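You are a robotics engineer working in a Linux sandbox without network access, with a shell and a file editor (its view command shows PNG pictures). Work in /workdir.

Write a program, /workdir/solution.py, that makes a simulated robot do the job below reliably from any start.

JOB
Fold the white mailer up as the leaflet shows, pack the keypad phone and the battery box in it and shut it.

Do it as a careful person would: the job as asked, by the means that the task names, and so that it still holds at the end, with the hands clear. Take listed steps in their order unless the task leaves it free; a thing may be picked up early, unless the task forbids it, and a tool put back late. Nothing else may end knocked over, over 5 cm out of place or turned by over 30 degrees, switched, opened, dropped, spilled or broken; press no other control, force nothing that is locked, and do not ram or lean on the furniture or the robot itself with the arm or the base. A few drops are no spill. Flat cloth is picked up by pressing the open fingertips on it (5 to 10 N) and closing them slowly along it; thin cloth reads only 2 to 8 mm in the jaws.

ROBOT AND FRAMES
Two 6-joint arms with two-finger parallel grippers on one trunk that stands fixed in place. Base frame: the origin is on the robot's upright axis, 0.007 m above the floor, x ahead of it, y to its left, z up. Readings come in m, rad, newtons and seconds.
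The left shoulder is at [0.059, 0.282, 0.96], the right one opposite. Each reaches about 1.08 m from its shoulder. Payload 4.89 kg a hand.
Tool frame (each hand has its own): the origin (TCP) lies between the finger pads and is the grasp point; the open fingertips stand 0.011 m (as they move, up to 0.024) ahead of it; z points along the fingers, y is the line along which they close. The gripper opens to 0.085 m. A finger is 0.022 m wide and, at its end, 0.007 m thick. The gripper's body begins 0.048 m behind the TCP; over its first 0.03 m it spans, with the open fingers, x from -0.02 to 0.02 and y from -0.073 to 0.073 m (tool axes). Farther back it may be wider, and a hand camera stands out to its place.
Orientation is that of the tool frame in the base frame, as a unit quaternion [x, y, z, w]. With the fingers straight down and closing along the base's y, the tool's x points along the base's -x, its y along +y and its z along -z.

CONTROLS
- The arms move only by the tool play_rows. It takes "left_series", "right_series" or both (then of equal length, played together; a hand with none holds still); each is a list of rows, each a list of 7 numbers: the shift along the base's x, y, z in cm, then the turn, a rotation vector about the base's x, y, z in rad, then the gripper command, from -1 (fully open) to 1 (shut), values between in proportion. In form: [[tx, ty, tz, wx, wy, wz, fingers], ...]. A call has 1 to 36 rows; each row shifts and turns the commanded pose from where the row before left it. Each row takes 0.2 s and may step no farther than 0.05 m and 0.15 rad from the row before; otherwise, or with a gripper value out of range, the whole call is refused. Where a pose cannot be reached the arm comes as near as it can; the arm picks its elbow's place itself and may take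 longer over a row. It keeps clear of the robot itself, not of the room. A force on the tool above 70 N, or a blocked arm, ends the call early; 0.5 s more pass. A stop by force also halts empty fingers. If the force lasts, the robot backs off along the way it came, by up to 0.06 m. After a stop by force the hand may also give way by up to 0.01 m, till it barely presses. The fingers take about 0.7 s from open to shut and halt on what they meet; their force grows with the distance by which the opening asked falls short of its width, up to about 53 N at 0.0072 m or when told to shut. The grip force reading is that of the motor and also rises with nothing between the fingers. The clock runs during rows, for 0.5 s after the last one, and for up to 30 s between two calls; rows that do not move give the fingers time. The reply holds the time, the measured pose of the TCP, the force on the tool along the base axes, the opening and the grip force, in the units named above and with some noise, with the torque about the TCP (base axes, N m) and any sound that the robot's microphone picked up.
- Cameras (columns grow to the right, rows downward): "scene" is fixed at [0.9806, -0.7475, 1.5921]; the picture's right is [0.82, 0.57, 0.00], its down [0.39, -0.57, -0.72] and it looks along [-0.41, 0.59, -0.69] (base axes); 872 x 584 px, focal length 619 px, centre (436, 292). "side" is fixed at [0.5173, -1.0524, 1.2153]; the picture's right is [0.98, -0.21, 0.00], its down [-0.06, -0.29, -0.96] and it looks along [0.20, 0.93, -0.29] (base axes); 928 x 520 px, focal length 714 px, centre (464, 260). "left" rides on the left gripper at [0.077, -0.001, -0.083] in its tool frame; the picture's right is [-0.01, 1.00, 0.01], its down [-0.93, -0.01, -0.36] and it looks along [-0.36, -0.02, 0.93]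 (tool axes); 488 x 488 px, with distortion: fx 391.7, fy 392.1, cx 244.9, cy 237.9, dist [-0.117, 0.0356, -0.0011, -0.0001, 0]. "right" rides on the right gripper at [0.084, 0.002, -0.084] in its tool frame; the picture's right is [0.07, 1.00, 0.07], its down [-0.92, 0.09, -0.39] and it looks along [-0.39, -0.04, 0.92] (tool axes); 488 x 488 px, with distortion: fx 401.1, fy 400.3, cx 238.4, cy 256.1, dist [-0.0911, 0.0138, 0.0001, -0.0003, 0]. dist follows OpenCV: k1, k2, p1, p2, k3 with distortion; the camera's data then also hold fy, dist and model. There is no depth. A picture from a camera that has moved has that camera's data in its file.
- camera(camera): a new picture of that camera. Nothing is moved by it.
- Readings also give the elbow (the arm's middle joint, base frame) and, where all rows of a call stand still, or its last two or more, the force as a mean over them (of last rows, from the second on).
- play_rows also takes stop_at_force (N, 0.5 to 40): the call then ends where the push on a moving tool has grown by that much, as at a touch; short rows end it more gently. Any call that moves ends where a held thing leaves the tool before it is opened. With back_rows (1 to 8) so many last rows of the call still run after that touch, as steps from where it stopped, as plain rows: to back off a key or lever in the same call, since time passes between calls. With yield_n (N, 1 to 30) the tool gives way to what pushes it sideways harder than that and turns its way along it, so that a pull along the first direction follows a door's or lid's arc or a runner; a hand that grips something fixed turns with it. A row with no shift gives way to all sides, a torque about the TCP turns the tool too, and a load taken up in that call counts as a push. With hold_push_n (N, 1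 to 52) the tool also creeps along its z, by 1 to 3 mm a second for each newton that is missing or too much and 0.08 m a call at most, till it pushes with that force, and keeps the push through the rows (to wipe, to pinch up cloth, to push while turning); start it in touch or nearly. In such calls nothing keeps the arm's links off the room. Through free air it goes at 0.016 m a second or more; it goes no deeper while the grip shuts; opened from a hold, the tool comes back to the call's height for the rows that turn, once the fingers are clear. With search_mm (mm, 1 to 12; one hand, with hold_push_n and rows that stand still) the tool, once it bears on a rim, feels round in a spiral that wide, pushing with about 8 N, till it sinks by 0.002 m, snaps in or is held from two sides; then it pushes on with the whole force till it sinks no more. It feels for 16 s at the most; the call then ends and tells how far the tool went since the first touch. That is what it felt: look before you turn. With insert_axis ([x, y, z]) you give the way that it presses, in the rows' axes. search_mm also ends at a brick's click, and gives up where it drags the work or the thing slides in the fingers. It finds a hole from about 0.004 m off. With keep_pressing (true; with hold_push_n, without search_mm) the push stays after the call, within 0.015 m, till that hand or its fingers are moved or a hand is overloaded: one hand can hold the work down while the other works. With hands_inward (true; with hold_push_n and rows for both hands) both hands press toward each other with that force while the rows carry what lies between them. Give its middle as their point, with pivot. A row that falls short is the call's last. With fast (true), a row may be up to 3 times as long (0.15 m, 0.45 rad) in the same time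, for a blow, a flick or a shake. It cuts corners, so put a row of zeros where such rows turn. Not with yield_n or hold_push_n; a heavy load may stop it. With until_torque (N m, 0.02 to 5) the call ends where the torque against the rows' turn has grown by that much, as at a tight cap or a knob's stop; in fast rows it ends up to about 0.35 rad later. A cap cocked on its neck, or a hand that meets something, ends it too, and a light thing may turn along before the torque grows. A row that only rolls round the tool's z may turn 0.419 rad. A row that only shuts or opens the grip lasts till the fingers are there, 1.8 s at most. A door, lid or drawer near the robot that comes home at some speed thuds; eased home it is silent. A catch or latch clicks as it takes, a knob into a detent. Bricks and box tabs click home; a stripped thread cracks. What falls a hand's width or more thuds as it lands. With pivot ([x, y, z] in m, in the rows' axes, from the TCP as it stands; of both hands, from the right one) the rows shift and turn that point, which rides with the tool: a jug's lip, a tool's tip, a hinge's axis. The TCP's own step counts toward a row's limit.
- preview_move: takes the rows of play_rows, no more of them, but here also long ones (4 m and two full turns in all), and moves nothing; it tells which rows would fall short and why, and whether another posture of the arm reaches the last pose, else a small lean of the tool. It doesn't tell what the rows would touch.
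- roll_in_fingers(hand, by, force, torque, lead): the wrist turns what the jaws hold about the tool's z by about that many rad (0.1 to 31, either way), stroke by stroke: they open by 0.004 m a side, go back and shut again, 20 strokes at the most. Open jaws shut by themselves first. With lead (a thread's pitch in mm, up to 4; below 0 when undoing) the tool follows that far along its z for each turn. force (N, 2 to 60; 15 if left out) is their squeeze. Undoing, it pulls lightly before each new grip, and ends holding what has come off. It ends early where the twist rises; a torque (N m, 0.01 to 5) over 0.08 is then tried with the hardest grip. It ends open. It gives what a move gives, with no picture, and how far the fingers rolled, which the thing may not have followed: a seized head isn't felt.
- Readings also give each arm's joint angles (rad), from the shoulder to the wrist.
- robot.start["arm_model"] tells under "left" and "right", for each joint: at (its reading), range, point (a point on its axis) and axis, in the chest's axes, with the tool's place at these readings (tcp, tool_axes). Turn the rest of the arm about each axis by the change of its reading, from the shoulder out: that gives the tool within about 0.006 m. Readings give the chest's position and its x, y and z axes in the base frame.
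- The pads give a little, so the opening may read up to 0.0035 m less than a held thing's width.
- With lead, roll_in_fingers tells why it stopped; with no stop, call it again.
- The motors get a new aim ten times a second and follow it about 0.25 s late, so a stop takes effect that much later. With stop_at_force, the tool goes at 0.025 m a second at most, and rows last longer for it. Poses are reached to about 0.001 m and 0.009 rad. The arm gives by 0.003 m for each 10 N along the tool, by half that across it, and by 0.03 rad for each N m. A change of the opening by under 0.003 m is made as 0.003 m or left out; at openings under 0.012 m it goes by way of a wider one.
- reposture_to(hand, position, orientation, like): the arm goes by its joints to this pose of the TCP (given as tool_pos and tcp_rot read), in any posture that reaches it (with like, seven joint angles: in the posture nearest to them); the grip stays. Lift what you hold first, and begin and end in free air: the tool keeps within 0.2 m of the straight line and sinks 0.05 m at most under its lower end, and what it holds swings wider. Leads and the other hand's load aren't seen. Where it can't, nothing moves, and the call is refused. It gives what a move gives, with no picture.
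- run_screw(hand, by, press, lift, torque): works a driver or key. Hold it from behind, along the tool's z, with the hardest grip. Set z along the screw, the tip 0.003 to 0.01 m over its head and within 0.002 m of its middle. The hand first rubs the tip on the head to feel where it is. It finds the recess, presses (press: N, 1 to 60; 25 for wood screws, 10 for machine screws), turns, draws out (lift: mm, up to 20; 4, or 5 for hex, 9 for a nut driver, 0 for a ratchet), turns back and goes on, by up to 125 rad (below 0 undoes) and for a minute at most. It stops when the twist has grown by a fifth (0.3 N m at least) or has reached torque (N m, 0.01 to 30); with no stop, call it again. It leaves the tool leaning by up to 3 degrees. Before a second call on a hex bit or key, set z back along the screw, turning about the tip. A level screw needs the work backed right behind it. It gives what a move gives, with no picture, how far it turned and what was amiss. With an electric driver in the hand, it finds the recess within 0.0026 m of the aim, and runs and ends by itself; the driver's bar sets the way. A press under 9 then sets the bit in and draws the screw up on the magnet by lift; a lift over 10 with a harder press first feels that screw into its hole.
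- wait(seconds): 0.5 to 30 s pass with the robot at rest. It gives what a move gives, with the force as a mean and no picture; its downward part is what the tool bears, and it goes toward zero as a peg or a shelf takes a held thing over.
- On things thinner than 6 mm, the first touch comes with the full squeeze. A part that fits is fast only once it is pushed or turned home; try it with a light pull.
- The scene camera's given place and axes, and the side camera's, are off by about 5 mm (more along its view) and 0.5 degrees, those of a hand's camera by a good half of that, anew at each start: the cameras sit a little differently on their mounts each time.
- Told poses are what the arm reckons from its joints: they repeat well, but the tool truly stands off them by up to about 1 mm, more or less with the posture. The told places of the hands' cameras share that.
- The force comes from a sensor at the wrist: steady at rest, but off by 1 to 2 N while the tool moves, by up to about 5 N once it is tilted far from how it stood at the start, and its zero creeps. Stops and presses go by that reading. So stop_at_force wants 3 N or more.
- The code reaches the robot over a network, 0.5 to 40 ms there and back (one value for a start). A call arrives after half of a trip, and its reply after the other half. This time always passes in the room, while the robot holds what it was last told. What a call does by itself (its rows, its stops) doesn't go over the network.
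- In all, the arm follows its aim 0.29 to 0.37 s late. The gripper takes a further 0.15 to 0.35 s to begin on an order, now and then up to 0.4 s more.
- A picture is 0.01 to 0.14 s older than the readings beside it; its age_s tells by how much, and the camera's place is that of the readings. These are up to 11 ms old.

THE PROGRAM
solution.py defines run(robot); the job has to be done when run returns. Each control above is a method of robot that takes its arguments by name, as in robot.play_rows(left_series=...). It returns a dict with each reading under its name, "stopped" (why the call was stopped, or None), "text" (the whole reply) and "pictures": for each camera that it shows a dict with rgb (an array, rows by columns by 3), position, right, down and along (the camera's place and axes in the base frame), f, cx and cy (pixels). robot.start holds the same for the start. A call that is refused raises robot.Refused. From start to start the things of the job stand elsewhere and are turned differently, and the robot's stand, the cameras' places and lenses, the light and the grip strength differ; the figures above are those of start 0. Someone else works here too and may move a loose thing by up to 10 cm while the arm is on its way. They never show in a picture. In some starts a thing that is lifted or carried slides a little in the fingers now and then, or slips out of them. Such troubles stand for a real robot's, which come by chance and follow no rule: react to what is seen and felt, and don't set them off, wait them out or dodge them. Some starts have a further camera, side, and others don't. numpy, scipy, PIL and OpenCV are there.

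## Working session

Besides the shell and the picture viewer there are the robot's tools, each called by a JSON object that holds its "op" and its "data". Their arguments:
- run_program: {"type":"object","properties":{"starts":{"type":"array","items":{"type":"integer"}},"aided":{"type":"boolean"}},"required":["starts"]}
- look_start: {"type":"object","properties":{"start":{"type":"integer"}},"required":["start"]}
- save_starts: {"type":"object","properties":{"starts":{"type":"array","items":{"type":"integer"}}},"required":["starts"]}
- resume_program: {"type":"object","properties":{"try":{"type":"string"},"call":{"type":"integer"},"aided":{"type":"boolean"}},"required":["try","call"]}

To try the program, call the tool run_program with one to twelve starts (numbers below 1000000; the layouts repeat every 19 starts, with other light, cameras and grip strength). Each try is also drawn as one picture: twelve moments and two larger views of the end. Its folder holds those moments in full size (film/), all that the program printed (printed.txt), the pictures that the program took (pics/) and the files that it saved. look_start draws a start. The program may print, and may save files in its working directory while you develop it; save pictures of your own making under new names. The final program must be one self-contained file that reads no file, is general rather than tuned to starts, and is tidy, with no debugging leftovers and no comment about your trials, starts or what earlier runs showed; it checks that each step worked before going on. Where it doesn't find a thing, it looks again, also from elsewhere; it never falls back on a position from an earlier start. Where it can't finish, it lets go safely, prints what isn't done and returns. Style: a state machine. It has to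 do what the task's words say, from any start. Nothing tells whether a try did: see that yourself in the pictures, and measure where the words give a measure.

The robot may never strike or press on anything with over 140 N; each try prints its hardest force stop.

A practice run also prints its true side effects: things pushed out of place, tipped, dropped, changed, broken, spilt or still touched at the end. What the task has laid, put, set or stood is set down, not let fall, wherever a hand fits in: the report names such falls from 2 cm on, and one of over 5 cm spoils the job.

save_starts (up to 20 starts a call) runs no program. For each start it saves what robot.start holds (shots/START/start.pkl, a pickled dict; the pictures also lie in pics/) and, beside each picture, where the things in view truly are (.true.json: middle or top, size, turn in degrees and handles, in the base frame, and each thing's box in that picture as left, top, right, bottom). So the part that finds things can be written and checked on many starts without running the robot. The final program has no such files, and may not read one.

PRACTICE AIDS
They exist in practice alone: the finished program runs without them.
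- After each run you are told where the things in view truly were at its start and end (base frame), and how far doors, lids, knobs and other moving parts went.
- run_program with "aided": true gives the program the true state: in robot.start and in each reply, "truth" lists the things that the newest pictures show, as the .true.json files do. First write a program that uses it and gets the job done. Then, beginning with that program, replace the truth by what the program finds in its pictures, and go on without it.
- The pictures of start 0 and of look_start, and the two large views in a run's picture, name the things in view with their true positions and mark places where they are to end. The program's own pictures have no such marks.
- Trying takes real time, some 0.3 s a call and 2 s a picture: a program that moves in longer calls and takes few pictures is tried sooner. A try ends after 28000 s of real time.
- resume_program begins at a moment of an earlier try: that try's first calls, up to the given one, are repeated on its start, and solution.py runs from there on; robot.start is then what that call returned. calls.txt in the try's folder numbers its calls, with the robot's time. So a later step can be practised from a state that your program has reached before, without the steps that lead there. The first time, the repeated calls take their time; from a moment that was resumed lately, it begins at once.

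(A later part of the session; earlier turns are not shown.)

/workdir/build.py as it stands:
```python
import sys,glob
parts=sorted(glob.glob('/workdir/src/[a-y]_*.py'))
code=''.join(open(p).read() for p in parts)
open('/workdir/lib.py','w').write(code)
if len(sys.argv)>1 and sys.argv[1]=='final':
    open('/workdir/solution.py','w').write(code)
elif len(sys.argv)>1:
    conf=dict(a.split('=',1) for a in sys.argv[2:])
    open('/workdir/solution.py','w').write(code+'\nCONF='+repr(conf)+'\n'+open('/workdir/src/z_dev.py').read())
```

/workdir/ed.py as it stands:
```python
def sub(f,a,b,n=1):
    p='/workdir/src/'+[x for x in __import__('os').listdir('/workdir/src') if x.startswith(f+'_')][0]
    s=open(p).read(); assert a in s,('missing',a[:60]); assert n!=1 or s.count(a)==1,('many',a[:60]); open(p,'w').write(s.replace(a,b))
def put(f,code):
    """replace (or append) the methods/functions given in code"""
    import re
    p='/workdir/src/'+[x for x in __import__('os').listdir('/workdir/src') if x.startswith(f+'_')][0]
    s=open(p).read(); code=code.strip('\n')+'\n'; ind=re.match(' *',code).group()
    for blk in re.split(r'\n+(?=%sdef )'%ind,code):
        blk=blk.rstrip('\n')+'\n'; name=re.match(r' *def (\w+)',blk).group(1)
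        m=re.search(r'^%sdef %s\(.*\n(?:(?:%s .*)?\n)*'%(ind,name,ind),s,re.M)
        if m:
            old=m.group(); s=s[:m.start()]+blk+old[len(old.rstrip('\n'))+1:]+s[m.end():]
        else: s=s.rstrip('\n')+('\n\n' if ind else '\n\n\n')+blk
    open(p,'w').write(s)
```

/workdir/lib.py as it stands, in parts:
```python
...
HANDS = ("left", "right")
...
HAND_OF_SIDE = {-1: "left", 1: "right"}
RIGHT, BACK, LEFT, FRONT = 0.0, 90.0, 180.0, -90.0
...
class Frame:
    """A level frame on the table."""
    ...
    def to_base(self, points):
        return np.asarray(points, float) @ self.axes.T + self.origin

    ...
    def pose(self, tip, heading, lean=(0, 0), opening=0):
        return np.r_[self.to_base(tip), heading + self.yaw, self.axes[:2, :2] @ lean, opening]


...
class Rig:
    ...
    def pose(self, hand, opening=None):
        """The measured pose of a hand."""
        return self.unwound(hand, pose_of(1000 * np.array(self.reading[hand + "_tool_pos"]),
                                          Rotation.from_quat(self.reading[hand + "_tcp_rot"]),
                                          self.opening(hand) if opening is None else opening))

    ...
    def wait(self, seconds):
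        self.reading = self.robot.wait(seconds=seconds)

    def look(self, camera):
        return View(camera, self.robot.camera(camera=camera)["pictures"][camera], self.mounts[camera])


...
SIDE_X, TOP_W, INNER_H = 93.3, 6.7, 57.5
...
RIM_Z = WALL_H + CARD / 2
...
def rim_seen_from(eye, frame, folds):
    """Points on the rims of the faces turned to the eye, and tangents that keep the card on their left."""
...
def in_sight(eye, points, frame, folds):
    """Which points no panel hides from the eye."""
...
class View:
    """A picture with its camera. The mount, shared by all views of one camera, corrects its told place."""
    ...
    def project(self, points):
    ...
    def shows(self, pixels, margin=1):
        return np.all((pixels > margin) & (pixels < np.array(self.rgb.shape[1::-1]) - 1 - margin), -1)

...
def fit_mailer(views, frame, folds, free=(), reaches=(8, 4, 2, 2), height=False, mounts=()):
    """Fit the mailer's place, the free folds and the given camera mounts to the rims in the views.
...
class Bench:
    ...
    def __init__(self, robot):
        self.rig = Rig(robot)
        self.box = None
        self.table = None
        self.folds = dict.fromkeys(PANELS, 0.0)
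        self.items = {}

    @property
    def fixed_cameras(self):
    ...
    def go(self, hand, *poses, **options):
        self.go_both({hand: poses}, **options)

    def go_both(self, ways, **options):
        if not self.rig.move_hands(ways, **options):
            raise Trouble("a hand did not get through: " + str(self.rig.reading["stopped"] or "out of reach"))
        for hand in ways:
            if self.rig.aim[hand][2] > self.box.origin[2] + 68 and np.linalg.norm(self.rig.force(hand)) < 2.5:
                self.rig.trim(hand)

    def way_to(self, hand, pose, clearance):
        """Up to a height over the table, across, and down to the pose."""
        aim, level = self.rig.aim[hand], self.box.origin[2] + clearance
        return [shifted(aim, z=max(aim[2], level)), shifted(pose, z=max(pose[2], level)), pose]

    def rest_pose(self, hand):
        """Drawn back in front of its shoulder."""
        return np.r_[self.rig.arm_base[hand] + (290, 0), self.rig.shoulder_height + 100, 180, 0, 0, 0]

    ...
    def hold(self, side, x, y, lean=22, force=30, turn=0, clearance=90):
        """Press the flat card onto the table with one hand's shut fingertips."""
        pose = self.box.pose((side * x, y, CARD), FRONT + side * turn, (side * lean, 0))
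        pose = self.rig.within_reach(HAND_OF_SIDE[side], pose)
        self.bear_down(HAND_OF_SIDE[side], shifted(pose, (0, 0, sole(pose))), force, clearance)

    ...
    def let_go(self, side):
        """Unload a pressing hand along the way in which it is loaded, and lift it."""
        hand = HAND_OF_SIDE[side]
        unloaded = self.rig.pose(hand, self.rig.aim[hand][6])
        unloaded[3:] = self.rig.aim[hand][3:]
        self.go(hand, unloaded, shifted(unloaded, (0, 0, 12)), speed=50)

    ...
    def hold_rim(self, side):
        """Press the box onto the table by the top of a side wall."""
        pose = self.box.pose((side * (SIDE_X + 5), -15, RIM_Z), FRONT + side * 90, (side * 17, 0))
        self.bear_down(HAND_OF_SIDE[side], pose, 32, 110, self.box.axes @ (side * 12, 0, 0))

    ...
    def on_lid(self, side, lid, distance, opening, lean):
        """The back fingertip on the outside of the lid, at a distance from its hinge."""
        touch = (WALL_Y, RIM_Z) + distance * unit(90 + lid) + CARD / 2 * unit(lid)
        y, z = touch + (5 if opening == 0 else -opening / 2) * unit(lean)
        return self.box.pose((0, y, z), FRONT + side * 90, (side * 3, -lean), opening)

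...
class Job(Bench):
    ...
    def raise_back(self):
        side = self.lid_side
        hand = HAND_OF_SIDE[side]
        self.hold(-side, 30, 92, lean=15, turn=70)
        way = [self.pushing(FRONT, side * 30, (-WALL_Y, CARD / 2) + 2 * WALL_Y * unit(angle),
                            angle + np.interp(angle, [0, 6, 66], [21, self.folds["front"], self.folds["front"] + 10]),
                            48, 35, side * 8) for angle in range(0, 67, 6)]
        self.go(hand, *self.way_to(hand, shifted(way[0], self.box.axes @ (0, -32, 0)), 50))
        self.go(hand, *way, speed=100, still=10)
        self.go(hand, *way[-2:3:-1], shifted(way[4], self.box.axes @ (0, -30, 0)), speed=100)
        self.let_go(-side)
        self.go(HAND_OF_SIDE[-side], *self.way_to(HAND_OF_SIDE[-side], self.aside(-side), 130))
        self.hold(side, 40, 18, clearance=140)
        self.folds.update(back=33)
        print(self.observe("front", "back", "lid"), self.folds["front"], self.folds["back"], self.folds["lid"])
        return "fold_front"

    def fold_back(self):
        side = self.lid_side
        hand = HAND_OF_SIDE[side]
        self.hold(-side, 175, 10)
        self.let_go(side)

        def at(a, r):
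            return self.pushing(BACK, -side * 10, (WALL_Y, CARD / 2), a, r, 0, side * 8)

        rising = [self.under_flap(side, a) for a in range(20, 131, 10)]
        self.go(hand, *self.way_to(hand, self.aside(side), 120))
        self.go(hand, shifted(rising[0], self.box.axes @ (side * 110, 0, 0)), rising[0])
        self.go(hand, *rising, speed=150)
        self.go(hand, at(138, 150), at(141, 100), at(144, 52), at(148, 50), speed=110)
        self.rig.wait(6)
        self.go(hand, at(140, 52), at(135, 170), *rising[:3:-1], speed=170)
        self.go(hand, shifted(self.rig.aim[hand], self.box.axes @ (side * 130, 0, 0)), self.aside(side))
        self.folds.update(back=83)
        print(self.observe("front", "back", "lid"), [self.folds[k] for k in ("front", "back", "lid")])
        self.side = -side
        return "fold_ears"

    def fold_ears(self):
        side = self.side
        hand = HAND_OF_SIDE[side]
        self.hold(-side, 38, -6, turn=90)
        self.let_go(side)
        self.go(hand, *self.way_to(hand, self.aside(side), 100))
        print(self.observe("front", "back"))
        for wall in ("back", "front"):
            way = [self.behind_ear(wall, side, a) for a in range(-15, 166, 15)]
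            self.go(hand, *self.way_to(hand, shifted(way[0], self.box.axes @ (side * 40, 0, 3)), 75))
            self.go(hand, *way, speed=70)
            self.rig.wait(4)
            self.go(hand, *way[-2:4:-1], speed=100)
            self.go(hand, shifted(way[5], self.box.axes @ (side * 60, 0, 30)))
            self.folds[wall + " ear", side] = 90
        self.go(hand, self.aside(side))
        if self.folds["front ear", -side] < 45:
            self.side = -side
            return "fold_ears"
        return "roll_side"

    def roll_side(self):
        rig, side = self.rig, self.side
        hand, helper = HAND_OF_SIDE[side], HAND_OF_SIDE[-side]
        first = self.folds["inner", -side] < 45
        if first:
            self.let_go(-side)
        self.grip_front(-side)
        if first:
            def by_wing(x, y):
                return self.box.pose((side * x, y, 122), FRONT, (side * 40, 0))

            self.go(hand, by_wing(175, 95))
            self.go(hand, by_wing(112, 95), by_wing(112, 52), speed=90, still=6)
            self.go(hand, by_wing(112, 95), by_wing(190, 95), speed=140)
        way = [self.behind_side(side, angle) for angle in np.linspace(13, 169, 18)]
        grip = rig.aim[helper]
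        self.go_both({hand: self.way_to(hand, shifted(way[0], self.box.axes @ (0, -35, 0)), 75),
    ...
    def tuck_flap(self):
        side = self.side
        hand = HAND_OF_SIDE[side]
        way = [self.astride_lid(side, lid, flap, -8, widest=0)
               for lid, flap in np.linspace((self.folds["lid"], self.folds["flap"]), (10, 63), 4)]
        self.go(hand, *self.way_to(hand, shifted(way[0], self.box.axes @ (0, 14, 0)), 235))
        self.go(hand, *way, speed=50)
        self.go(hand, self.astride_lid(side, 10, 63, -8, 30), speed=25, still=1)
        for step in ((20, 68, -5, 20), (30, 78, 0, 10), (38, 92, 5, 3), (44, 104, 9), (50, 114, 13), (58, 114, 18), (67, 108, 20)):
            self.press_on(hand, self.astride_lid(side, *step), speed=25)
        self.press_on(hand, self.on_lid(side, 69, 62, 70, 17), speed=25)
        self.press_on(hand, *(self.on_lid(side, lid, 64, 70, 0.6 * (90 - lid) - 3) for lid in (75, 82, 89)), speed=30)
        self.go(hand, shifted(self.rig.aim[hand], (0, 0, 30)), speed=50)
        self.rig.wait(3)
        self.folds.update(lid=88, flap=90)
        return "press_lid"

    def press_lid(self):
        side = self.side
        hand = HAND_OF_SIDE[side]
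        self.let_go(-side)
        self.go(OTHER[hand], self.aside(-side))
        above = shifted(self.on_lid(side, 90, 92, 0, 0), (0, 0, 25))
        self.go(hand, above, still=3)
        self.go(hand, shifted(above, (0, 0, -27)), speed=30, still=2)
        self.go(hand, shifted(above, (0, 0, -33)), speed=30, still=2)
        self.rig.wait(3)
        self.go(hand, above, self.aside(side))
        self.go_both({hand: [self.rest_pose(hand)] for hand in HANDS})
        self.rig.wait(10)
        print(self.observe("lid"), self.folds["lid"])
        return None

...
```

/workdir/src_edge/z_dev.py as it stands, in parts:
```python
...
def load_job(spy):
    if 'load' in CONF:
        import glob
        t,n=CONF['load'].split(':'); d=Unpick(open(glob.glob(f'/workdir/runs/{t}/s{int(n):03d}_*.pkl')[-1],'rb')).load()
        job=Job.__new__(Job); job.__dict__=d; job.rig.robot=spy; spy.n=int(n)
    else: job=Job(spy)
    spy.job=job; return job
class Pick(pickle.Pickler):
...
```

```bash
cd /workdir && cat > /tmp/e.py <<'E'
from ed import *
put('f','''
    def observe(self, *free):
        """Look at the mailer, and bring its place and the named folds up to date."""
        hands = [hand for hand in HANDS if self.rig.aim[hand][2] > self.box.origin[2] + 190]
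        views = [self.rig.look(camera) for camera in (*self.fixed_cameras, *hands)]
        self.box, self.folds, support = fit_mailer(views, self.box, self.folds, free)
        return support

    def aside(self, side):
        """Where a hand waits beside the mailer, with its camera on it."""
        tip = (side * 200, -40, 270) if self.packed else (side * 180, -70, 200)
        return self.box.pose(tip, FRONT, (side * 32, -8))

    def step_aside(self, *sides, clearance=100):
        self.go_both({HAND_OF_SIDE[side]: self.way_to(HAND_OF_SIDE[side], self.aside(side), clearance) for side in sides},
                     still=1)
''')
sub('f','''        self.items = {}
''','''        self.items = {}
        self.packed = []
''')
sub('z','''    spy.job=job; return job''','''    for k,v in dict(packed=[]).items(): job.__dict__.setdefault(k,v)
    spy.job=job; return job''')
sub('g','range(20, 131, 10)','range(10, 131, 10)')
sub('g','*rising[:3:-1]','*rising[:4:-1]')
sub('g','''            self.go(hand, self.aside(side))
        print(self.observe("lid")''','''            self.packed.append(name)
            self.step_aside(side)
        print(self.observe("lid")''')
sub('g','''        self.go(hand, self.aside(side))
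        if self.folds["front ear", -side]''','''        self.step_aside(side)
        print(self.observe("front", "back", ("front ear", side), ("back ear", side)), [self.folds[k] for k in ("front", "back", ("front ear", side), ("back ear", side))])
        if self.folds["front ear", -side]''')
sub('g','''        self.go(hand, *self.way_to(hand, self.aside(side), 100))
        print(self.observe("front", "back"))
''','')
sub('g','''        self.hold(-side, 38, -6, turn=90)
        self.let_go(side)
''','''        self.let_go(side)
        self.step_aside(side)
        self.hold(-side, 38, -6, turn=90)
''')
sub('g','''        if first:
            self.side = -side
            return "roll_side"
        self.go(hand, self.aside(side))
''','''        self.step_aside(side)
        if first:
            print(self.observe("front", "back", "lid"), self.folds["lid"])
            self.side = -side
            return "roll_side"
''')
sub('g','self.folds.update(back=33)','self.folds.update(back=26)')
sub('g','''        self.go_both({hand: [self.rest_pose(hand)] for hand in HANDS})
        self.rig.wait(10)
''','')
sub('g','self.hold(-side, 175, 10)','self.hold(-side, 180, 10, lean=15)')
sub('f','(SIDE_X + 5), -15, RIM_Z','(SIDE_X + 5), -15, RIM_Z')
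E
PYTHONPATH=. python3 /tmp/e.py && python3 build.py dev load=043_start6:41
```

```text
(no output)
```

{"op": "resume_program", "data": {"try": "043_start6", "call": 41, "aided": true}}

```text
start 6: the program ran to its end; ended at 537 s after 242 calls; force stops 0; side effects: none; picture: runs/044_start6/film.png
truly, at the start (base frame, m): white mailer middle [0.551, 0.033, 0.735], turned -110.0 degrees; keypad phone middle [0.63, 0.306, 0.741], turned 33.0 degrees; white mailer inside top [0.555, 0.032, 0.736], turned -110.0 degrees; battery box middle [0.631, -0.318, 0.743], turned -145.0 degrees; white mailer right back ear middle [0.59, -0.101, 0.735], turned to 0.0 degrees (shut 90.0, open 0.0); white mailer right lid wing middle [0.673, -0.12, 0.735], turned to 0.0 degrees (shut 90.0, open 0.0); white mailer right inner wall middle [0.488, -0.144, 0.735], turned to 0.0 degrees (shut 90.0, open 0.0); white mailer right wall top middle [0.499, -0.113, 0.735], turned to 0.0 degrees (shut 90.0, open 0.0); white mailer right outer wall middle [0.51, -0.082, 0.735], turned to -0.0 degrees (shut 90.0, open 0.0); white mailer left inner wall middle [0.614, 0.211, 0.735], turned to 0.0 degrees (shut 90.0, open 0.0); white mailer lid middle [0.707, -0.022, 0.735], turned to -0.0 degrees (shut 90.0, open 0.0); white mailer back wall middle [0.63, 0.005, 0.735], turned to -0.0 degrees (shut 90.0, open 0.0); white mailer left wall top middle [0.603, 0.18, 0.735], turned to 0.0 degrees (shut 90.0, open 0.0); white mailer tuck flap middle [0.781, -0.048, 0.735], turned to -0.0 degrees (shut 90.0, open 0.0); white mailer right front ear middle [0.436, -0.046, 0.735], turned to -0.0 degrees (shut 90.0, open 0.0); white mailer left outer wall middle [0.592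, 0.149, 0.735], turned to -0.0 degrees (shut 90.0, open 0.0)
truly, at the end (base frame, m): white mailer middle [0.567, 0.027, 0.735], turned -111.0 degrees; keypad phone middle [0.563, 0.029, 0.744], turned -21.0 degrees; white mailer inside top [0.571, 0.026, 0.736], turned -111.0 degrees; battery box middle [0.56, 0.026, 0.762], turned -21.0 degrees; white mailer left lid wing middle [0.593, 0.104, 0.807], turned to 94.3 degrees (shut 90.0, open 0.0); white mailer right lid wing middle [0.536, -0.047, 0.807], turned to 92.8 degrees (shut 90.0, open 0.0); white mailer left wall top middle [0.599, 0.112, 0.794], turned to 90.9 degrees (shut 90.0, open 0.0); white mailer right wall top middle [0.536, -0.057, 0.794], turned to 87.6 degrees (shut 90.0, open 0.0); white mailer tuck flap middle [0.514, 0.048, 0.851], turned to 46.0 degrees (shut 90.0, open 0.0); white mailer left outer wall middle [0.6, 0.115, 0.765], turned to 89.5 degrees (shut 90.0, open 0.0); white mailer right outer wall middle [0.534, -0.06, 0.765], turned to 89.5 degrees (shut 90.0, open 0.0); white mailer right inner wall middle [0.537, -0.054, 0.765], turned to 91.7 degrees (shut 90.0, open 0.0); white mailer lid middle [0.577, 0.024, 0.825], turned to 52.9 degrees (shut 90.0, open 0.0); white mailer front wall middle [0.517, 0.046, 0.764], turned to 90.9 degrees (shut 90.0, open 0.0); white mailer back wall middle [0.617, 0.008, 0.765], turned to 91.2 degrees (shut 90.0, open 0.0)
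truly, parts that move: white mailer right back ear turns from 90 (shut) to 0 (open) degrees: 0 at the start, -16.5 to 158.4 on the way, 89.5 at the end; white mailer right lid wing turns from 90 (shut) to 0 (open) degrees: 0 at the start, 0 to 160.9 on the way, 92.8 at the end; white mailer right inner wall turns from 90 (shut) to 0 (open) degrees: 0 at the start, -0.1 to 112.1 on the way, 91.7 at the end; white mailer right wall top turns from 90 (shut) to 0 (open) degrees: 0 at the start, -0.2 to 88.9 on the way, 87.6 at the end; white mailer right outer wall turns from 90 (shut) to 0 (open) degrees: -0 at the start, -0 to 90.5 on the way, 89.5 at the end; white mailer left inner wall turns from 90 (shut) to 0 (open) degrees: 0 at the start, 0 to 106.5 on the way, 88.4 at the end; white mailer lid turns from 90 (shut) to 0 (open) degrees: -0 at the start, -42.9 to 87.4 on the way, 52.9 at the end; white mailer back wall turns from 90 (shut) to 0 (open) degrees: -0 at the start, -0 to 143.7 on the way, 91.2 at the end
```

```bash
cd /workdir && ./lg 1 | grep -v "bear_down\|let_go\|grip_gently" | grep "=\|^[^#]\|stop\|reach" | cut -c1-170
```

```text
/workdir/runs/044_start6 s055_fold_front s063_fold_back s077_fold_ears s096_fold_ears s115_roll_side s145_roll_side s169_pack s206_fold_wing s222_fold_wing s238_fold_flap
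begin 16:40:29
== raise_back
#46 t82 raise_back lF(1,-1,30) R(29,14,140) e(-1,1,-1) F(0,-2,-1) box(1,32,50 1/65) F=44 B=64 lo=2 ro=2
#47 t84 raise_back lF(0,-1,30) R(29,-110,75) e(-1,0,-1) F(0,0,-1) box(1,7,28 1/30) F=30 B=30 lo=2
0.6870026525198939 28.83045340187839 26.706804550952082 0.3000053479030195
== fold_front
#57 t102 fold_front L(-45,-24,31) e(0,-2,4) F(0,-10,8) rF(1,-1,26) box(0,1,1 -1/0) F=142 lfe=-14 rfe=-14 ro=0
#58 t109 wait lF(-1,-6,5) rF(1,-1,26) box(-1,1,1 -1/0) F=144 lfe=-22 rfe=-22
#59 t111 fold_front L(-45,-88,36) e(0,1,0) F(0,1,0) rF(2,-1,27) F=84 lfe=-9 rfe=-9
0.5980479148181012 84.30627545811147
== fold_back
#69 t127 fold_back lF(3,-5,35) R(62,239,38) e(0,2,1) F(5,2,2) box(0,0,9 0/5) B=24 lbe=3 lo=5
#70 t134 fold_back lF(2,-5,35) R(19,-60,152) e(-1,1,0) F(0,1,0) box(0,0,1 0/0) B=125 L=7 lbe=-1 lo=0 lw=-6
#71 t136 fold_back lF(2,-5,36) R(-11,24,35) e(-1,2,6) F(1,2,12) B=141 L=1 lbe=-9 rbe=-9
#72 t143 wait lF(2,-5,34) rF(0,1,8) B=144 lbe=-16 rbe=-16
#73 t147 fold_back lF(2,-5,34) R(62,154,162) e(0,1,0) F(1,-1,0) box(0,-1,1 0/0) B=83 lbe=-5 rbe=-5
0.39840283939662824 [np.float64(84.21693453240646), np.float64(81.3710538381074), np.float64(5.739133263523071)]
== fold_ears
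#84 t168 fold_ears L(-59,32,9) e(0,0,0) F(-2,-1,0) rF(0,-1,32) B=79 lbe=160
#86 t174 fold_ears L(-120,27,10) e(0,0,0) F(-1,0,0) rF(1,-1,33) lbe=92
#89 t182 fold_ears L(-59,-30,8) e(0,2,0) F(-2,1,0) rF(0,-1,32) F=80 lfe=161
#91 t189 fold_ears L(-118,-28,9) e(1,1,0) F(-1,0,0) rF(1,-1,32) lfe=93
0.4231464737793852 [np.float64(80.43100042158378), np.float64(80.49528410217573), np.float64(92.23265520074824), np.float64(91.49388305939702)]
== fold_ears
#103 t211 fold_ears lF(0,-2,36) R(59,31,10) e(0,0,0) F(1,0,-1) B=78 rbe=158
#105 t218 fold_ears lF(0,-2,36) R(120,28,10) e(0,1,0) F(1,0,-1) rbe=92
#108 t225 fold_ears lF(0,-2,36) R(58,-31,9) e(0,0,0) F(1,1,0) F=80 rfe=162
#110 t231 fold_ears lF(-1,-2,36) R(118,-29,9) e(-1,0,0) F(0,0,-1) rfe=94
0.4226618705035971 [np.float64(79.47403784331041), np.float64(76.98263535877533), np.float64(91.75569691674667), np.float64(91.02328358216742)]
== roll_side
#118 t242 grip_front L(-45,-53,29) e(0,1,-1) F(0,-1,0) w3 box(-1,0,1 -0/0) F=90 B=77 L=1
#120 t248 roll_side R(112,53,122) e(0,1,0) F(1,1,0) box(-1,0,2 -0/1) F=91 B=92 L=4 rw=5
#121 t249 roll_side R(190,96,122) e(0,1,0) F(1,0,0) box(-1,0,1 -0/0) F=90 B=83 L=1 rw=2
#122 t252 roll_side L(-45,-42,56) e(0,1,-1) F(0,0,0) w3 R(205,-83,10) e(0,0,0) F(-1,0,-2) box(-2,2,15 1/15) B=79
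#124 t255 roll_side L(-45,-52,30) e(0,2,0) F(0,2,2) w3 box(-2,2,2 1/0) ro=8 rt=3 ri=2
#125 t260 roll_side R(47,10,77) e(0,0,0) F(1,1,0) box(-2,0,1 1/0) rbe=94 lo=1 ro=90 rt=65 ri=15
#126 t262 roll_side R(73,12,72) e(0,0,0) F(0,0,-1) w56 box(-1,0,1 -0/0) rbe=92 ro=85 rt=78 ri=11
#127 t265 press_on R(75,12,29) e(0,0,0) F(-1,0,0) w39 L=1 rbe=94 ro=90 rt=71 ri=70
#128 t266 press_on R(80,12,26) e(-1,0,0) F(-1,0,0) w28 rbe=90 ro=89 rt=70 ri=86
#129 t267 press_on R(84,12,27) e(-1,0,-1) F(-1,0,-1) w19 box(0,1,2 -0/1) B=80 rfe=90 rt=68 ri=99
#130 t269 press_on R(87,12,30) e(-1,0,0) F(-2,1,-4) w14 box(0,0,2 -0/1) ro=90 rt=67 ri=106
#131 t270 press_on R(89,13,31) e(-1,1,-1) F(-2,1,-5) w9 box(0,1,3 -0/1) B=81 lo=1 rt=68 ri=112
#132 t273 press_on R(89,12,10) e(-1,0,20) F(6,0,49) w10 box(-1,0,1 -0/0) B=82 ro=90 rt=75 ri=105
#133 t275 press_on L(-45,-54,29) e(0,0,-1) F(0,0,0) w30 rF(6,-1,46) B=83 rt=83 ri=97 heard: click, click
#134 t277 press_on L(-45,-53,79) e(0,1,-1) F(-1,0,0) w30 rF(6,-1,45) B=88 rt=87 ri=93
#135 t281 roll_side L(-20,-12,139) e(0,1,-1) F(-1,-1,0) rF(6,0,45) rt=88 ri=92
#136 t285 roll_side L(-20,111,120) e(0,0,0) F(0,-2,1) rF(5,0,45) B=84 L=-40
#137 t288 roll_side L(-180,-70,200) e(0,0,0) F(-1,0,0) rF(6,1,45) B=87 L=-20 rt=89 ri=92
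#139 t291 press_on R(89,12,11) e(0,0,0) F(0,1,-2) w30 box(0,0,1 1/0) ro=90 rt=88
#141 t295 step_aside R(179,-70,199) e(-1,0,-1) F(1,0,-1) lo=1
0.48209825145711904 -19.251395729066072
== roll_side
#150 t308 roll_side R(45,-54,29) e(0,0,-1) F(-1,2,1) w3 box(1,1,1 -1/0) lo=9 lt=3 li=3
#151 t313 roll_side L(-47,10,77) e(0,0,0) F(-2,0,2) box(1,0,1 -0/0) lo=90 lt=68 li=13
#152 t315 roll_side L(-73,12,72) e(0,0,0) F(0,-1,2) w56 lo=85 lt=80 li=10
#153 t318 press_on L(-76,12,30) e(0,0,1) F(-2,0,2) w39 B=88 lfe=91 lbe=91 lo=89 lt=98 li=41
#154 t319 press_on L(-81,12,27) e(0,0,0) F(0,0,3) w28 lfe=90 li=56
#155 t320 press_on L(-84,12,28) e(1,0,0) F(1,0,0) w23 box(-1,0,2 -0/0) lfe=89 lbe=89 lt=96 li=65
#156 t322 press_on L(-87,12,30) e(0,0,0) F(2,0,0) w17 lt=79 li=90
#157 t323 press_on L(-90,12,32) e(0,0,-1) F(-1,0,-3) w10 box(0,1,3 -0/1) lo=90 lt=74 li=106
#158 t326 press_on L(-90,13,9) e(0,1,19) F(1,-9,43) w9 box(1,0,1 -0/0) B=89 lt=92 li=88 heard: click, click
#160 t329 press_on L(-90,12,10) e(0,0,-1) F(0,0,0) w30 box(1,0,1 -0/0) lt=91
#161 t330 press_on L(-90,12,80) e(0,0,-1) F(0,0,0) w30 L=-19
0.439312567132116 -19.32961072799714
== pack
[630.9 305.9 734.2] 122.82853698730469 120.33500549458624 49.51196010770704
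[630.6 304.9 734.2] 122.73522567749023 118.18493771107073 52.97288088159823
58.97288088159823 59.1 0.1
55.772880881598226 55.9 0.0
52.57288088159822 53.1 0.0
49.37288088159822 50.8 7.0
(array([ 0.8, -1.8,  3. ]), -180.54230326436146, np.float64(118.14689047327346), np.float64(53.67862525810797))
[ 632.7 -319.1  734.2] 124.38034439086914 87.85773305838606 55.11523104492916
[ 632.1 -320.7  734.2] 124.38034439086914 88.8527697051429 57.304028275934776
63.304028275934776 63.3 0.0
60.10402827593477 60.5 0.0
56.90402827593477 57.3 0.0
53.70402827593477 54.5 0.1
50.504028275934765 52.0 6.2
(array([ 0.9, -3. , 20. ]), -180.25182932637318, np.float64(89.41031297071018), np.float64(57.61852700291432))
0.7136706135629709 -19.15140641695928
== fold_wing
#208 t404 grip_flap R(38,85,150) e(0,0,0) F(1,0,0) w3 L=-18
#210 t408 fold_wing L(-118,58,121) e(0,0,0) F(-1,2,-1) box(0,-2,1 1/0) L=-19 lw=39
#211 t409 fold_wing L(-84,37,128) e(-1,0,0) F(-3,0,0) box(1,-2,1 1/0) lw=100
#212 t411 fold_wing L(-50,51,123) e(0,0,0) F(-1,-1,0) box(1,-1,1 0/0) lw=163
#214 t417 fold_wing L(-112,48,123) e(0,0,-1) F(-1,0,0) box(0,0,1 0/0) lw=94
0.6864864864864865 -18.005138981590964 93.7069218086551
== fold_wing
#224 t433 grip_flap L(-38,83,150) e(0,0,-1) F(0,0,1) w3 L=-18
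#226 t437 fold_wing R(118,57,121) e(0,0,0) F(1,2,-1) box(-2,-3,1 -1/0) B=90 L=-18 rw=38
#227 t438 fold_wing R(84,35,127) e(1,0,0) F(3,1,0) box(-2,-2,1 -1/0) rw=97
#228 t440 fold_wing R(50,50,123) e(0,-1,0) F(1,-1,-1) box(-1,0,1 0/0) rw=161
#230 t446 fold_wing R(112,47,123) e(0,0,0) F(0,-1,0) rw=93
0.5954446854663774 -17.30768784304878 92.83303655482264
== fold_flap
#243 t468 grip_flap lF(1,-2,33) R(38,87,170) e(0,-1,0) F(0,0,0) w3 L=-16 T=-1
#244 t470 press_on lF(1,-2,33) R(38,100,164) e(0,-1,2) F(-2,-2,1) w3 B=88 L=-24 T=29
#245 t471 press_on lF(1,-1,33) R(38,113,154) e(0,-1,3) F(-1,-1,3) w3 B=87 L=-33 T=61
#246 t472 press_on lF(1,-1,33) R(38,124,140) e(0,0,3) F(-2,0,3) w3 L=-42 T=94
#247 t478 wait lF(0,-1,33) L=-43
#248 t480 press_on lF(0,-1,33) R(38,75,169) e(0,0,0) F(-2,1,-3) w3 box(-1,0,1 -1/0) B=90 L=-15 T=54
#249 t481 press_on lF(0,-2,33) R(38,74,169) e(0,-1,1) F(-1,0,-2) w26 L=-17
0.5389048991354467 -16.51747543796211 53.68077613176382
== tuck_flap
#256 t494 tuck_flap lF(0,-1,33) R(-1,4,176) e(-1,0,1) F(0,1,0) B=91 L=9 T=62
#257 t496 tuck_flap lF(0,-1,33) R(0,35,172) e(0,0,1) F(0,-1,2) w64 L=5 T=68
#258 t498 press_on lF(0,-1,34) R(0,13,160) e(0,-1,1) F(-1,0,1) w58 L=15 T=73
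#259 t500 press_on lF(0,-1,33) R(0,-5,143) e(0,0,1) F(-1,0,2) w51 L=25 T=83
#260 t502 press_on lF(0,-1,33) R(0,-15,126) e(0,0,2) F(2,-1,3) w46 L=32 T=93
#261 t504 press_on R(0,-17,114) e(0,0,0) F(1,-1,1) w53 L=39 T=96 stopped in row 3 (right hand): the held thing left the tool; the commanded pose is now the measured one
#262 t505 press_on L(-98,-15,60) e(-1,3,15) F(-2,-5,36) box(-2,1,1 1/0) T=99
#263 t506 press_on lF(-2,-4,36) R(0,-18,113) e(0,-1,2) F(-3,-1,3) w44 L=41 T=99
#264 t507 press_on R(0,-18,102) e(0,0,0) F(0,-1,1) w42 box(-1,2,1 1/0) L=48 T=107 stopped in row 3 (right hand): the held thing left the tool; the commanded pose is now t
#265 t508 press_on L(-98,-15,60) e(-1,3,14) F(-1,0,38) T=106
#266 t509 press_on lF(-1,0,38) R(0,-18,101) e(0,-1,1) F(-1,-3,3) w42 L=49 T=108
#267 t510 press_on lF(-1,0,38) R(0,-21,91) e(0,-1,2) F(1,-2,4) w43 L=56 T=109
#268 t512 press_on lF(-1,1,37) R(0,-23,81) e(0,0,5) F(1,-1,11) w52 L=60 T=104
#269 t513 press_on lF(-1,0,38) R(0,-37,74) e(0,0,0) F(1,2,0) w70 L=67 T=75
#270 t514 press_on lF(-1,0,37) R(0,-45,67) e(0,0,3) F(2,0,6) w70 L=85 T=56
#271 t516 tuck_flap lF(-1,0,38) R(0,-45,94) e(0,0,0) F(0,1,0) w70 L=63
== press_lid
#275 t526 press_lid R(0,-33,87) e(0,0,0) F(0,0,0) box(-2,12,1 1/0) L=75 T=62
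#276 t528 press_lid R(0,-34,65) e(0,-1,5) F(0,-4,12) box(-1,13,1 1/0) F=91 L=87 T=43
#277 t529 press_lid R(0,-34,64) e(0,-1,10) F(3,-5,24) L=87 T=31
#278 t533 wait rF(3,-5,23) T=26
#279 t537 press_lid R(200,-40,270) e(0,0,0) F(1,0,-1) L=53 T=46
0.09725158562367865 86.38578196878966
real 754 16:53:03
```

```bash
cd /workdir
cat > pv.py <<'E'
"""helpers for saved looks"""
from lib import *
import pickle,glob,sys
from PIL import Image
np.set_printoptions(suppress=True,precision=1,linewidth=200)
TN={'front':'front wall','back':'back wall','lid':'lid','flap':'tuck flap'}
for s,n in((-1,'left'),(1,'right')):
    for k,v in(('front ear','front ear'),('back ear','back ear'),('outer','outer wall'),('top','wall top'),('inner','inner wall'),('wing','lid wing')): TN[k,s]=n+' '+v
def groups(run):
    out=[];last=-9
    for f in sorted(glob.glob(f'/workdir/runs/{run}/v[0-9]*.pk')):
        n=int(f.split('/v')[-1][:3])
        if n!=last+1: out.append([])
        out[-1].append(f); last=n
    return out
def load(g):
    D=[pickle.load(open(f,'rb')) for f in g]; d=D[-1]; T=d['truth']
    views=[View(x['camera'],x['picture'],x['mount']) for x in D]
    m=T['white mailer']; fr=Frame(*(1000*np.array(m['centre'][:2])),d['box'][2],m['yaw'])
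    folds={k:T.get('white mailer '+v,{'now':0})['now'] for k,v in TN.items()}; folds['floor']=0
    return views,fr,folds,d
def overlay(v,fr,folds,col=(255,0,0),im=None):
    im=np.uint8(v.rgb).copy() if im is None else im; P=rim_seen_from(v.eye,fr,folds)[0]; px=v.project(P)
    for p in np.int32(np.round(px[v.shows(px)&in_sight(v.eye,P,fr,folds)])): im[p[1],p[0]]=col
    return im
def crop(v,fr,im,half=110,size=488):
    c=np.int32(v.project(fr.to_base((0,30,60)))); im=np.pad(im,((300,300),(300,300),(0,0)))
    return cv2.resize(im[c[1]+300-half:c[1]+300+half,c[0]+300-half:c[0]+300+half],(size,size))
def sheet(ims,cols,size=400):
    ims=[cv2.resize(i,(size,size),interpolation=cv2.INTER_AREA) for i in ims]; ims+=[ims[0]*0]*(-len(ims)%cols)
    Image.fromarray(np.vstack([np.hstack(ims[k:k+cols]) for k in range(0,len(ims),cols)])).save('/workdir/v/o.png')
E
cat > /tmp/e.py <<'E'
from ed import *
sub('g','''((20, 68, -5, 20), (30, 78, 0, 10), (38, 92, 5, 3), (44, 104, 9), (50, 114, 13), (58, 114, 18), (67, 108, 20))''','''((20, 68, -5, 20), (30, 78, 0, 10), (38, 92, 5, 3), (43, 108, 9), (48, 123, 13), (58, 124, 19), (68, 120, 24))''')
sub('g','self.on_lid(side, 69, 62, 70, 17)','self.on_lid(side, 70, 64, 70, 20)')
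E
PYTHONPATH=. python3 /tmp/e.py && ls runs/044_start6/s*; python3 build.py dev load=044_start6:254; python3 - <<'E'
from pv import *
ims=[]
for g in groups('044_start6'):
    views,fr,folds,d=load(g)
    if d['state']=='pack' and len(g)<3: continue
    h=[v for v in views if v.camera in HANDS]
    print(g[0][-14:],d['state'],[v.camera for v in h])
    if h: ims.append(np.uint8(h[0].rgb))
sheet(ims,4,440)
E
```

```text
runs/044_start6/s055_fold_front.pkl
runs/044_start6/s063_fold_back.pkl
runs/044_start6/s077_fold_ears.pkl
runs/044_start6/s096_fold_ears.pkl
runs/044_start6/s115_roll_side.pkl
runs/044_start6/s145_roll_side.pkl
runs/044_start6/s169_pack.pkl
runs/044_start6/s206_fold_wing.pkl
runs/044_start6/s222_fold_wing.pkl
runs/044_start6/s238_fold_flap.pkl
runs/044_start6/s254_tuck_flap.pkl
runs/044_start6/s272_press_lid.pkl
runs/044_start6/s283_None.pkl
runs/044_start6/solution.py
/v053_scene.pk raise_back ['left']
/v061_scene.pk fold_front ['left']
/v075_scene.pk fold_back ['right']
/v094_scene.pk fold_ears ['left']
/v113_scene.pk fold_ears ['right']
/v142_scene.pk roll_side ['left', 'right']
/v166_scene.pk roll_side ['left', 'right']
/v203_scene.pk pack ['left', 'right']
/v219_scene.pk fold_wing ['left', 'right']
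/v235_scene.pk fold_wing ['left', 'right']
/v252_scene.pk fold_flap ['right']
/v280_scene.pk press_lid ['left', 'right']
```

View /workdir/v/o.png

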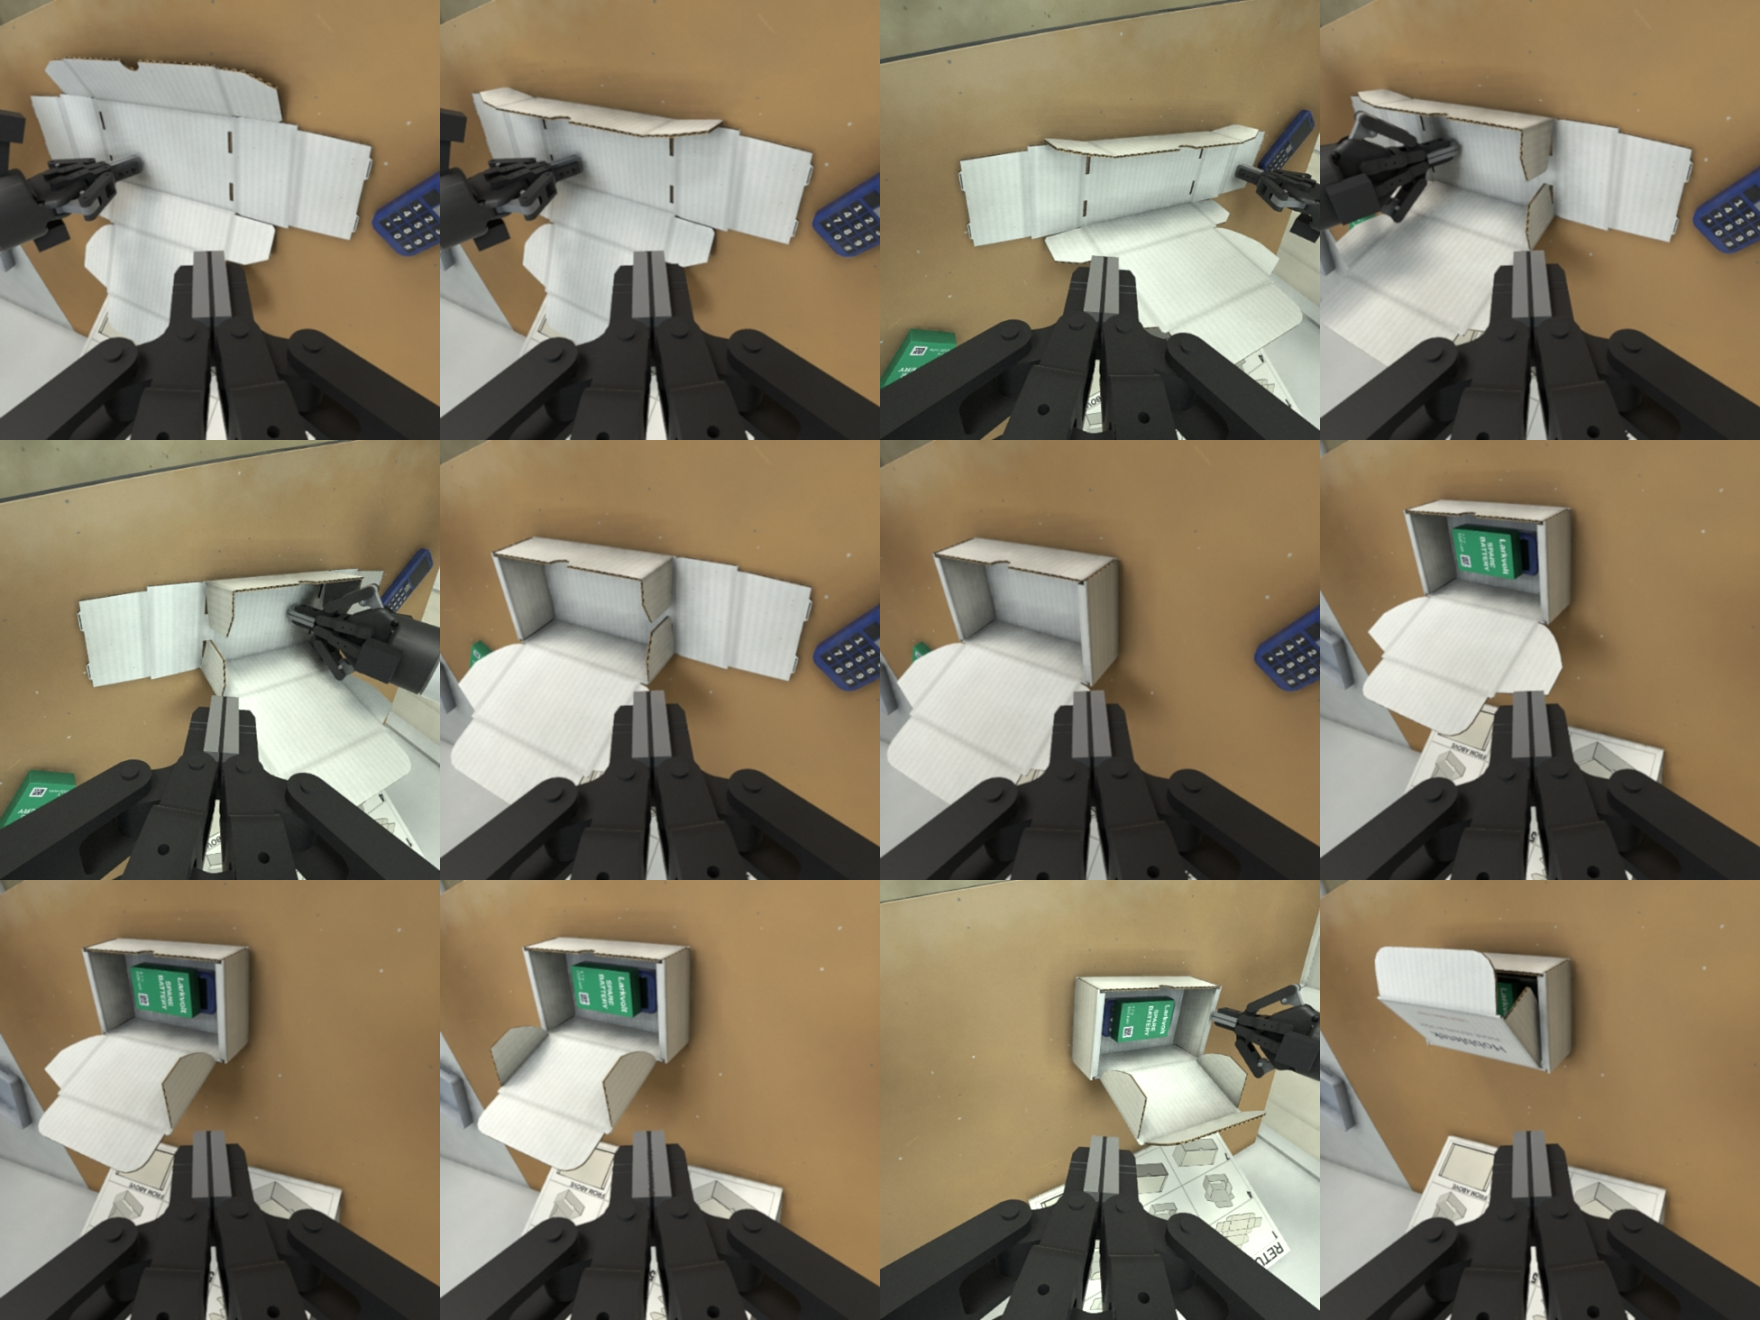

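{"op": "resume_program", "data": {"try": "044_start6", "call": 254, "aided": true}}

```text
start 6: the program ran to its end; ended at 535 s after 27 calls; force stops 0; side effects: none; picture: runs/045_start6/film.png
truly, at the start (base frame, m): white mailer middle [0.551, 0.033, 0.735], turned -110.0 degrees; keypad phone middle [0.63, 0.306, 0.741], turned 33.0 degrees; white mailer inside top [0.555, 0.032, 0.736], turned -110.0 degrees; battery box middle [0.631, -0.318, 0.743], turned -145.0 degrees; white mailer right back ear middle [0.59, -0.101, 0.735], turned to 0.0 degrees (shut 90.0, open 0.0); white mailer right lid wing middle [0.673, -0.12, 0.735], turned to 0.0 degrees (shut 90.0, open 0.0); white mailer right inner wall middle [0.488, -0.144, 0.735], turned to 0.0 degrees (shut 90.0, open 0.0); white mailer right wall top middle [0.499, -0.113, 0.735], turned to 0.0 degrees (shut 90.0, open 0.0); white mailer right outer wall middle [0.51, -0.082, 0.735], turned to -0.0 degrees (shut 90.0, open 0.0); white mailer left inner wall middle [0.614, 0.211, 0.735], turned to 0.0 degrees (shut 90.0, open 0.0); white mailer lid middle [0.707, -0.022, 0.735], turned to -0.0 degrees (shut 90.0, open 0.0); white mailer back wall middle [0.63, 0.005, 0.735], turned to -0.0 degrees (shut 90.0, open 0.0); white mailer left wall top middle [0.603, 0.18, 0.735], turned to 0.0 degrees (shut 90.0, open 0.0); white mailer tuck flap middle [0.781, -0.048, 0.735], turned to -0.0 degrees (shut 90.0, open 0.0); white mailer right front ear middle [0.436, -0.046, 0.735], turned to -0.0 degrees (shut 90.0, open 0.0); white mailer left outer wall middle [0.592, 0.149, 0.735], turned to -0.0 degrees (shut 90.0, open 0.0)
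truly, at the end (base frame, m): white mailer left wall top middle [0.588, 0.116, 0.794], turned to 90.9 degrees (shut 90.0, open 0.0); white mailer right wall top middle [0.522, -0.052, 0.794], turned to 87.6 degrees (shut 90.0, open 0.0); white mailer left outer wall middle [0.59, 0.119, 0.765], turned to 89.5 degrees (shut 90.0, open 0.0); white mailer left lid wing middle [0.586, 0.106, 0.77], turned to 94.3 degrees (shut 90.0, open 0.0); white mailer right outer wall middle [0.521, -0.055, 0.765], turned to 89.5 degrees (shut 90.0, open 0.0); white mailer right lid wing middle [0.526, -0.044, 0.77], turned to 92.9 degrees (shut 90.0, open 0.0); white mailer left inner wall middle [0.587, 0.112, 0.765], turned to 88.4 degrees (shut 90.0, open 0.0); white mailer right inner wall middle [0.523, -0.049, 0.765], turned to 91.7 degrees (shut 90.0, open 0.0); white mailer lid middle [0.556, 0.032, 0.792], turned to 91.5 degrees (shut 90.0, open 0.0); white mailer front wall middle [0.505, 0.052, 0.764], turned to 89.4 degrees (shut 90.0, open 0.0); white mailer tuck flap middle [0.507, 0.051, 0.763], turned to 88.1 degrees (shut 90.0, open 0.0); white mailer back wall middle [0.605, 0.012, 0.765], turned to 91.1 degrees (shut 90.0, open 0.0)
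truly, parts that move: white mailer right back ear turns from 90 (shut) to 0 (open) degrees: 0 at the start, -16.5 to 158.4 on the way, 89.5 at the end; white mailer right lid wing turns from 90 (shut) to 0 (open) degrees: 0 at the start, 0 to 160.9 on the way, 92.9 at the end; white mailer right inner wall turns from 90 (shut) to 0 (open) degrees: 0 at the start, -0.1 to 112.1 on the way, 91.7 at the end; white mailer right wall top turns from 90 (shut) to 0 (open) degrees: 0 at the start, -0.2 to 88.9 on the way, 87.6 at the end; white mailer right outer wall turns from 90 (shut) to 0 (open) degrees: -0 at the start, -0 to 90.5 on the way, 89.5 at the end; white mailer left inner wall turns from 90 (shut) to 0 (open) degrees: 0 at the start, 0 to 106.5 on the way, 88.4 at the end; white mailer lid turns from 90 (shut) to 0 (open) degrees: -0 at the start, -42.9 to 91.5 on the way, 91.5 at the end; white mailer back wall turns from 90 (shut) to 0 (open) degrees: -0 at the start, -0 to 143.7 on the way, 91.1 at the end
```

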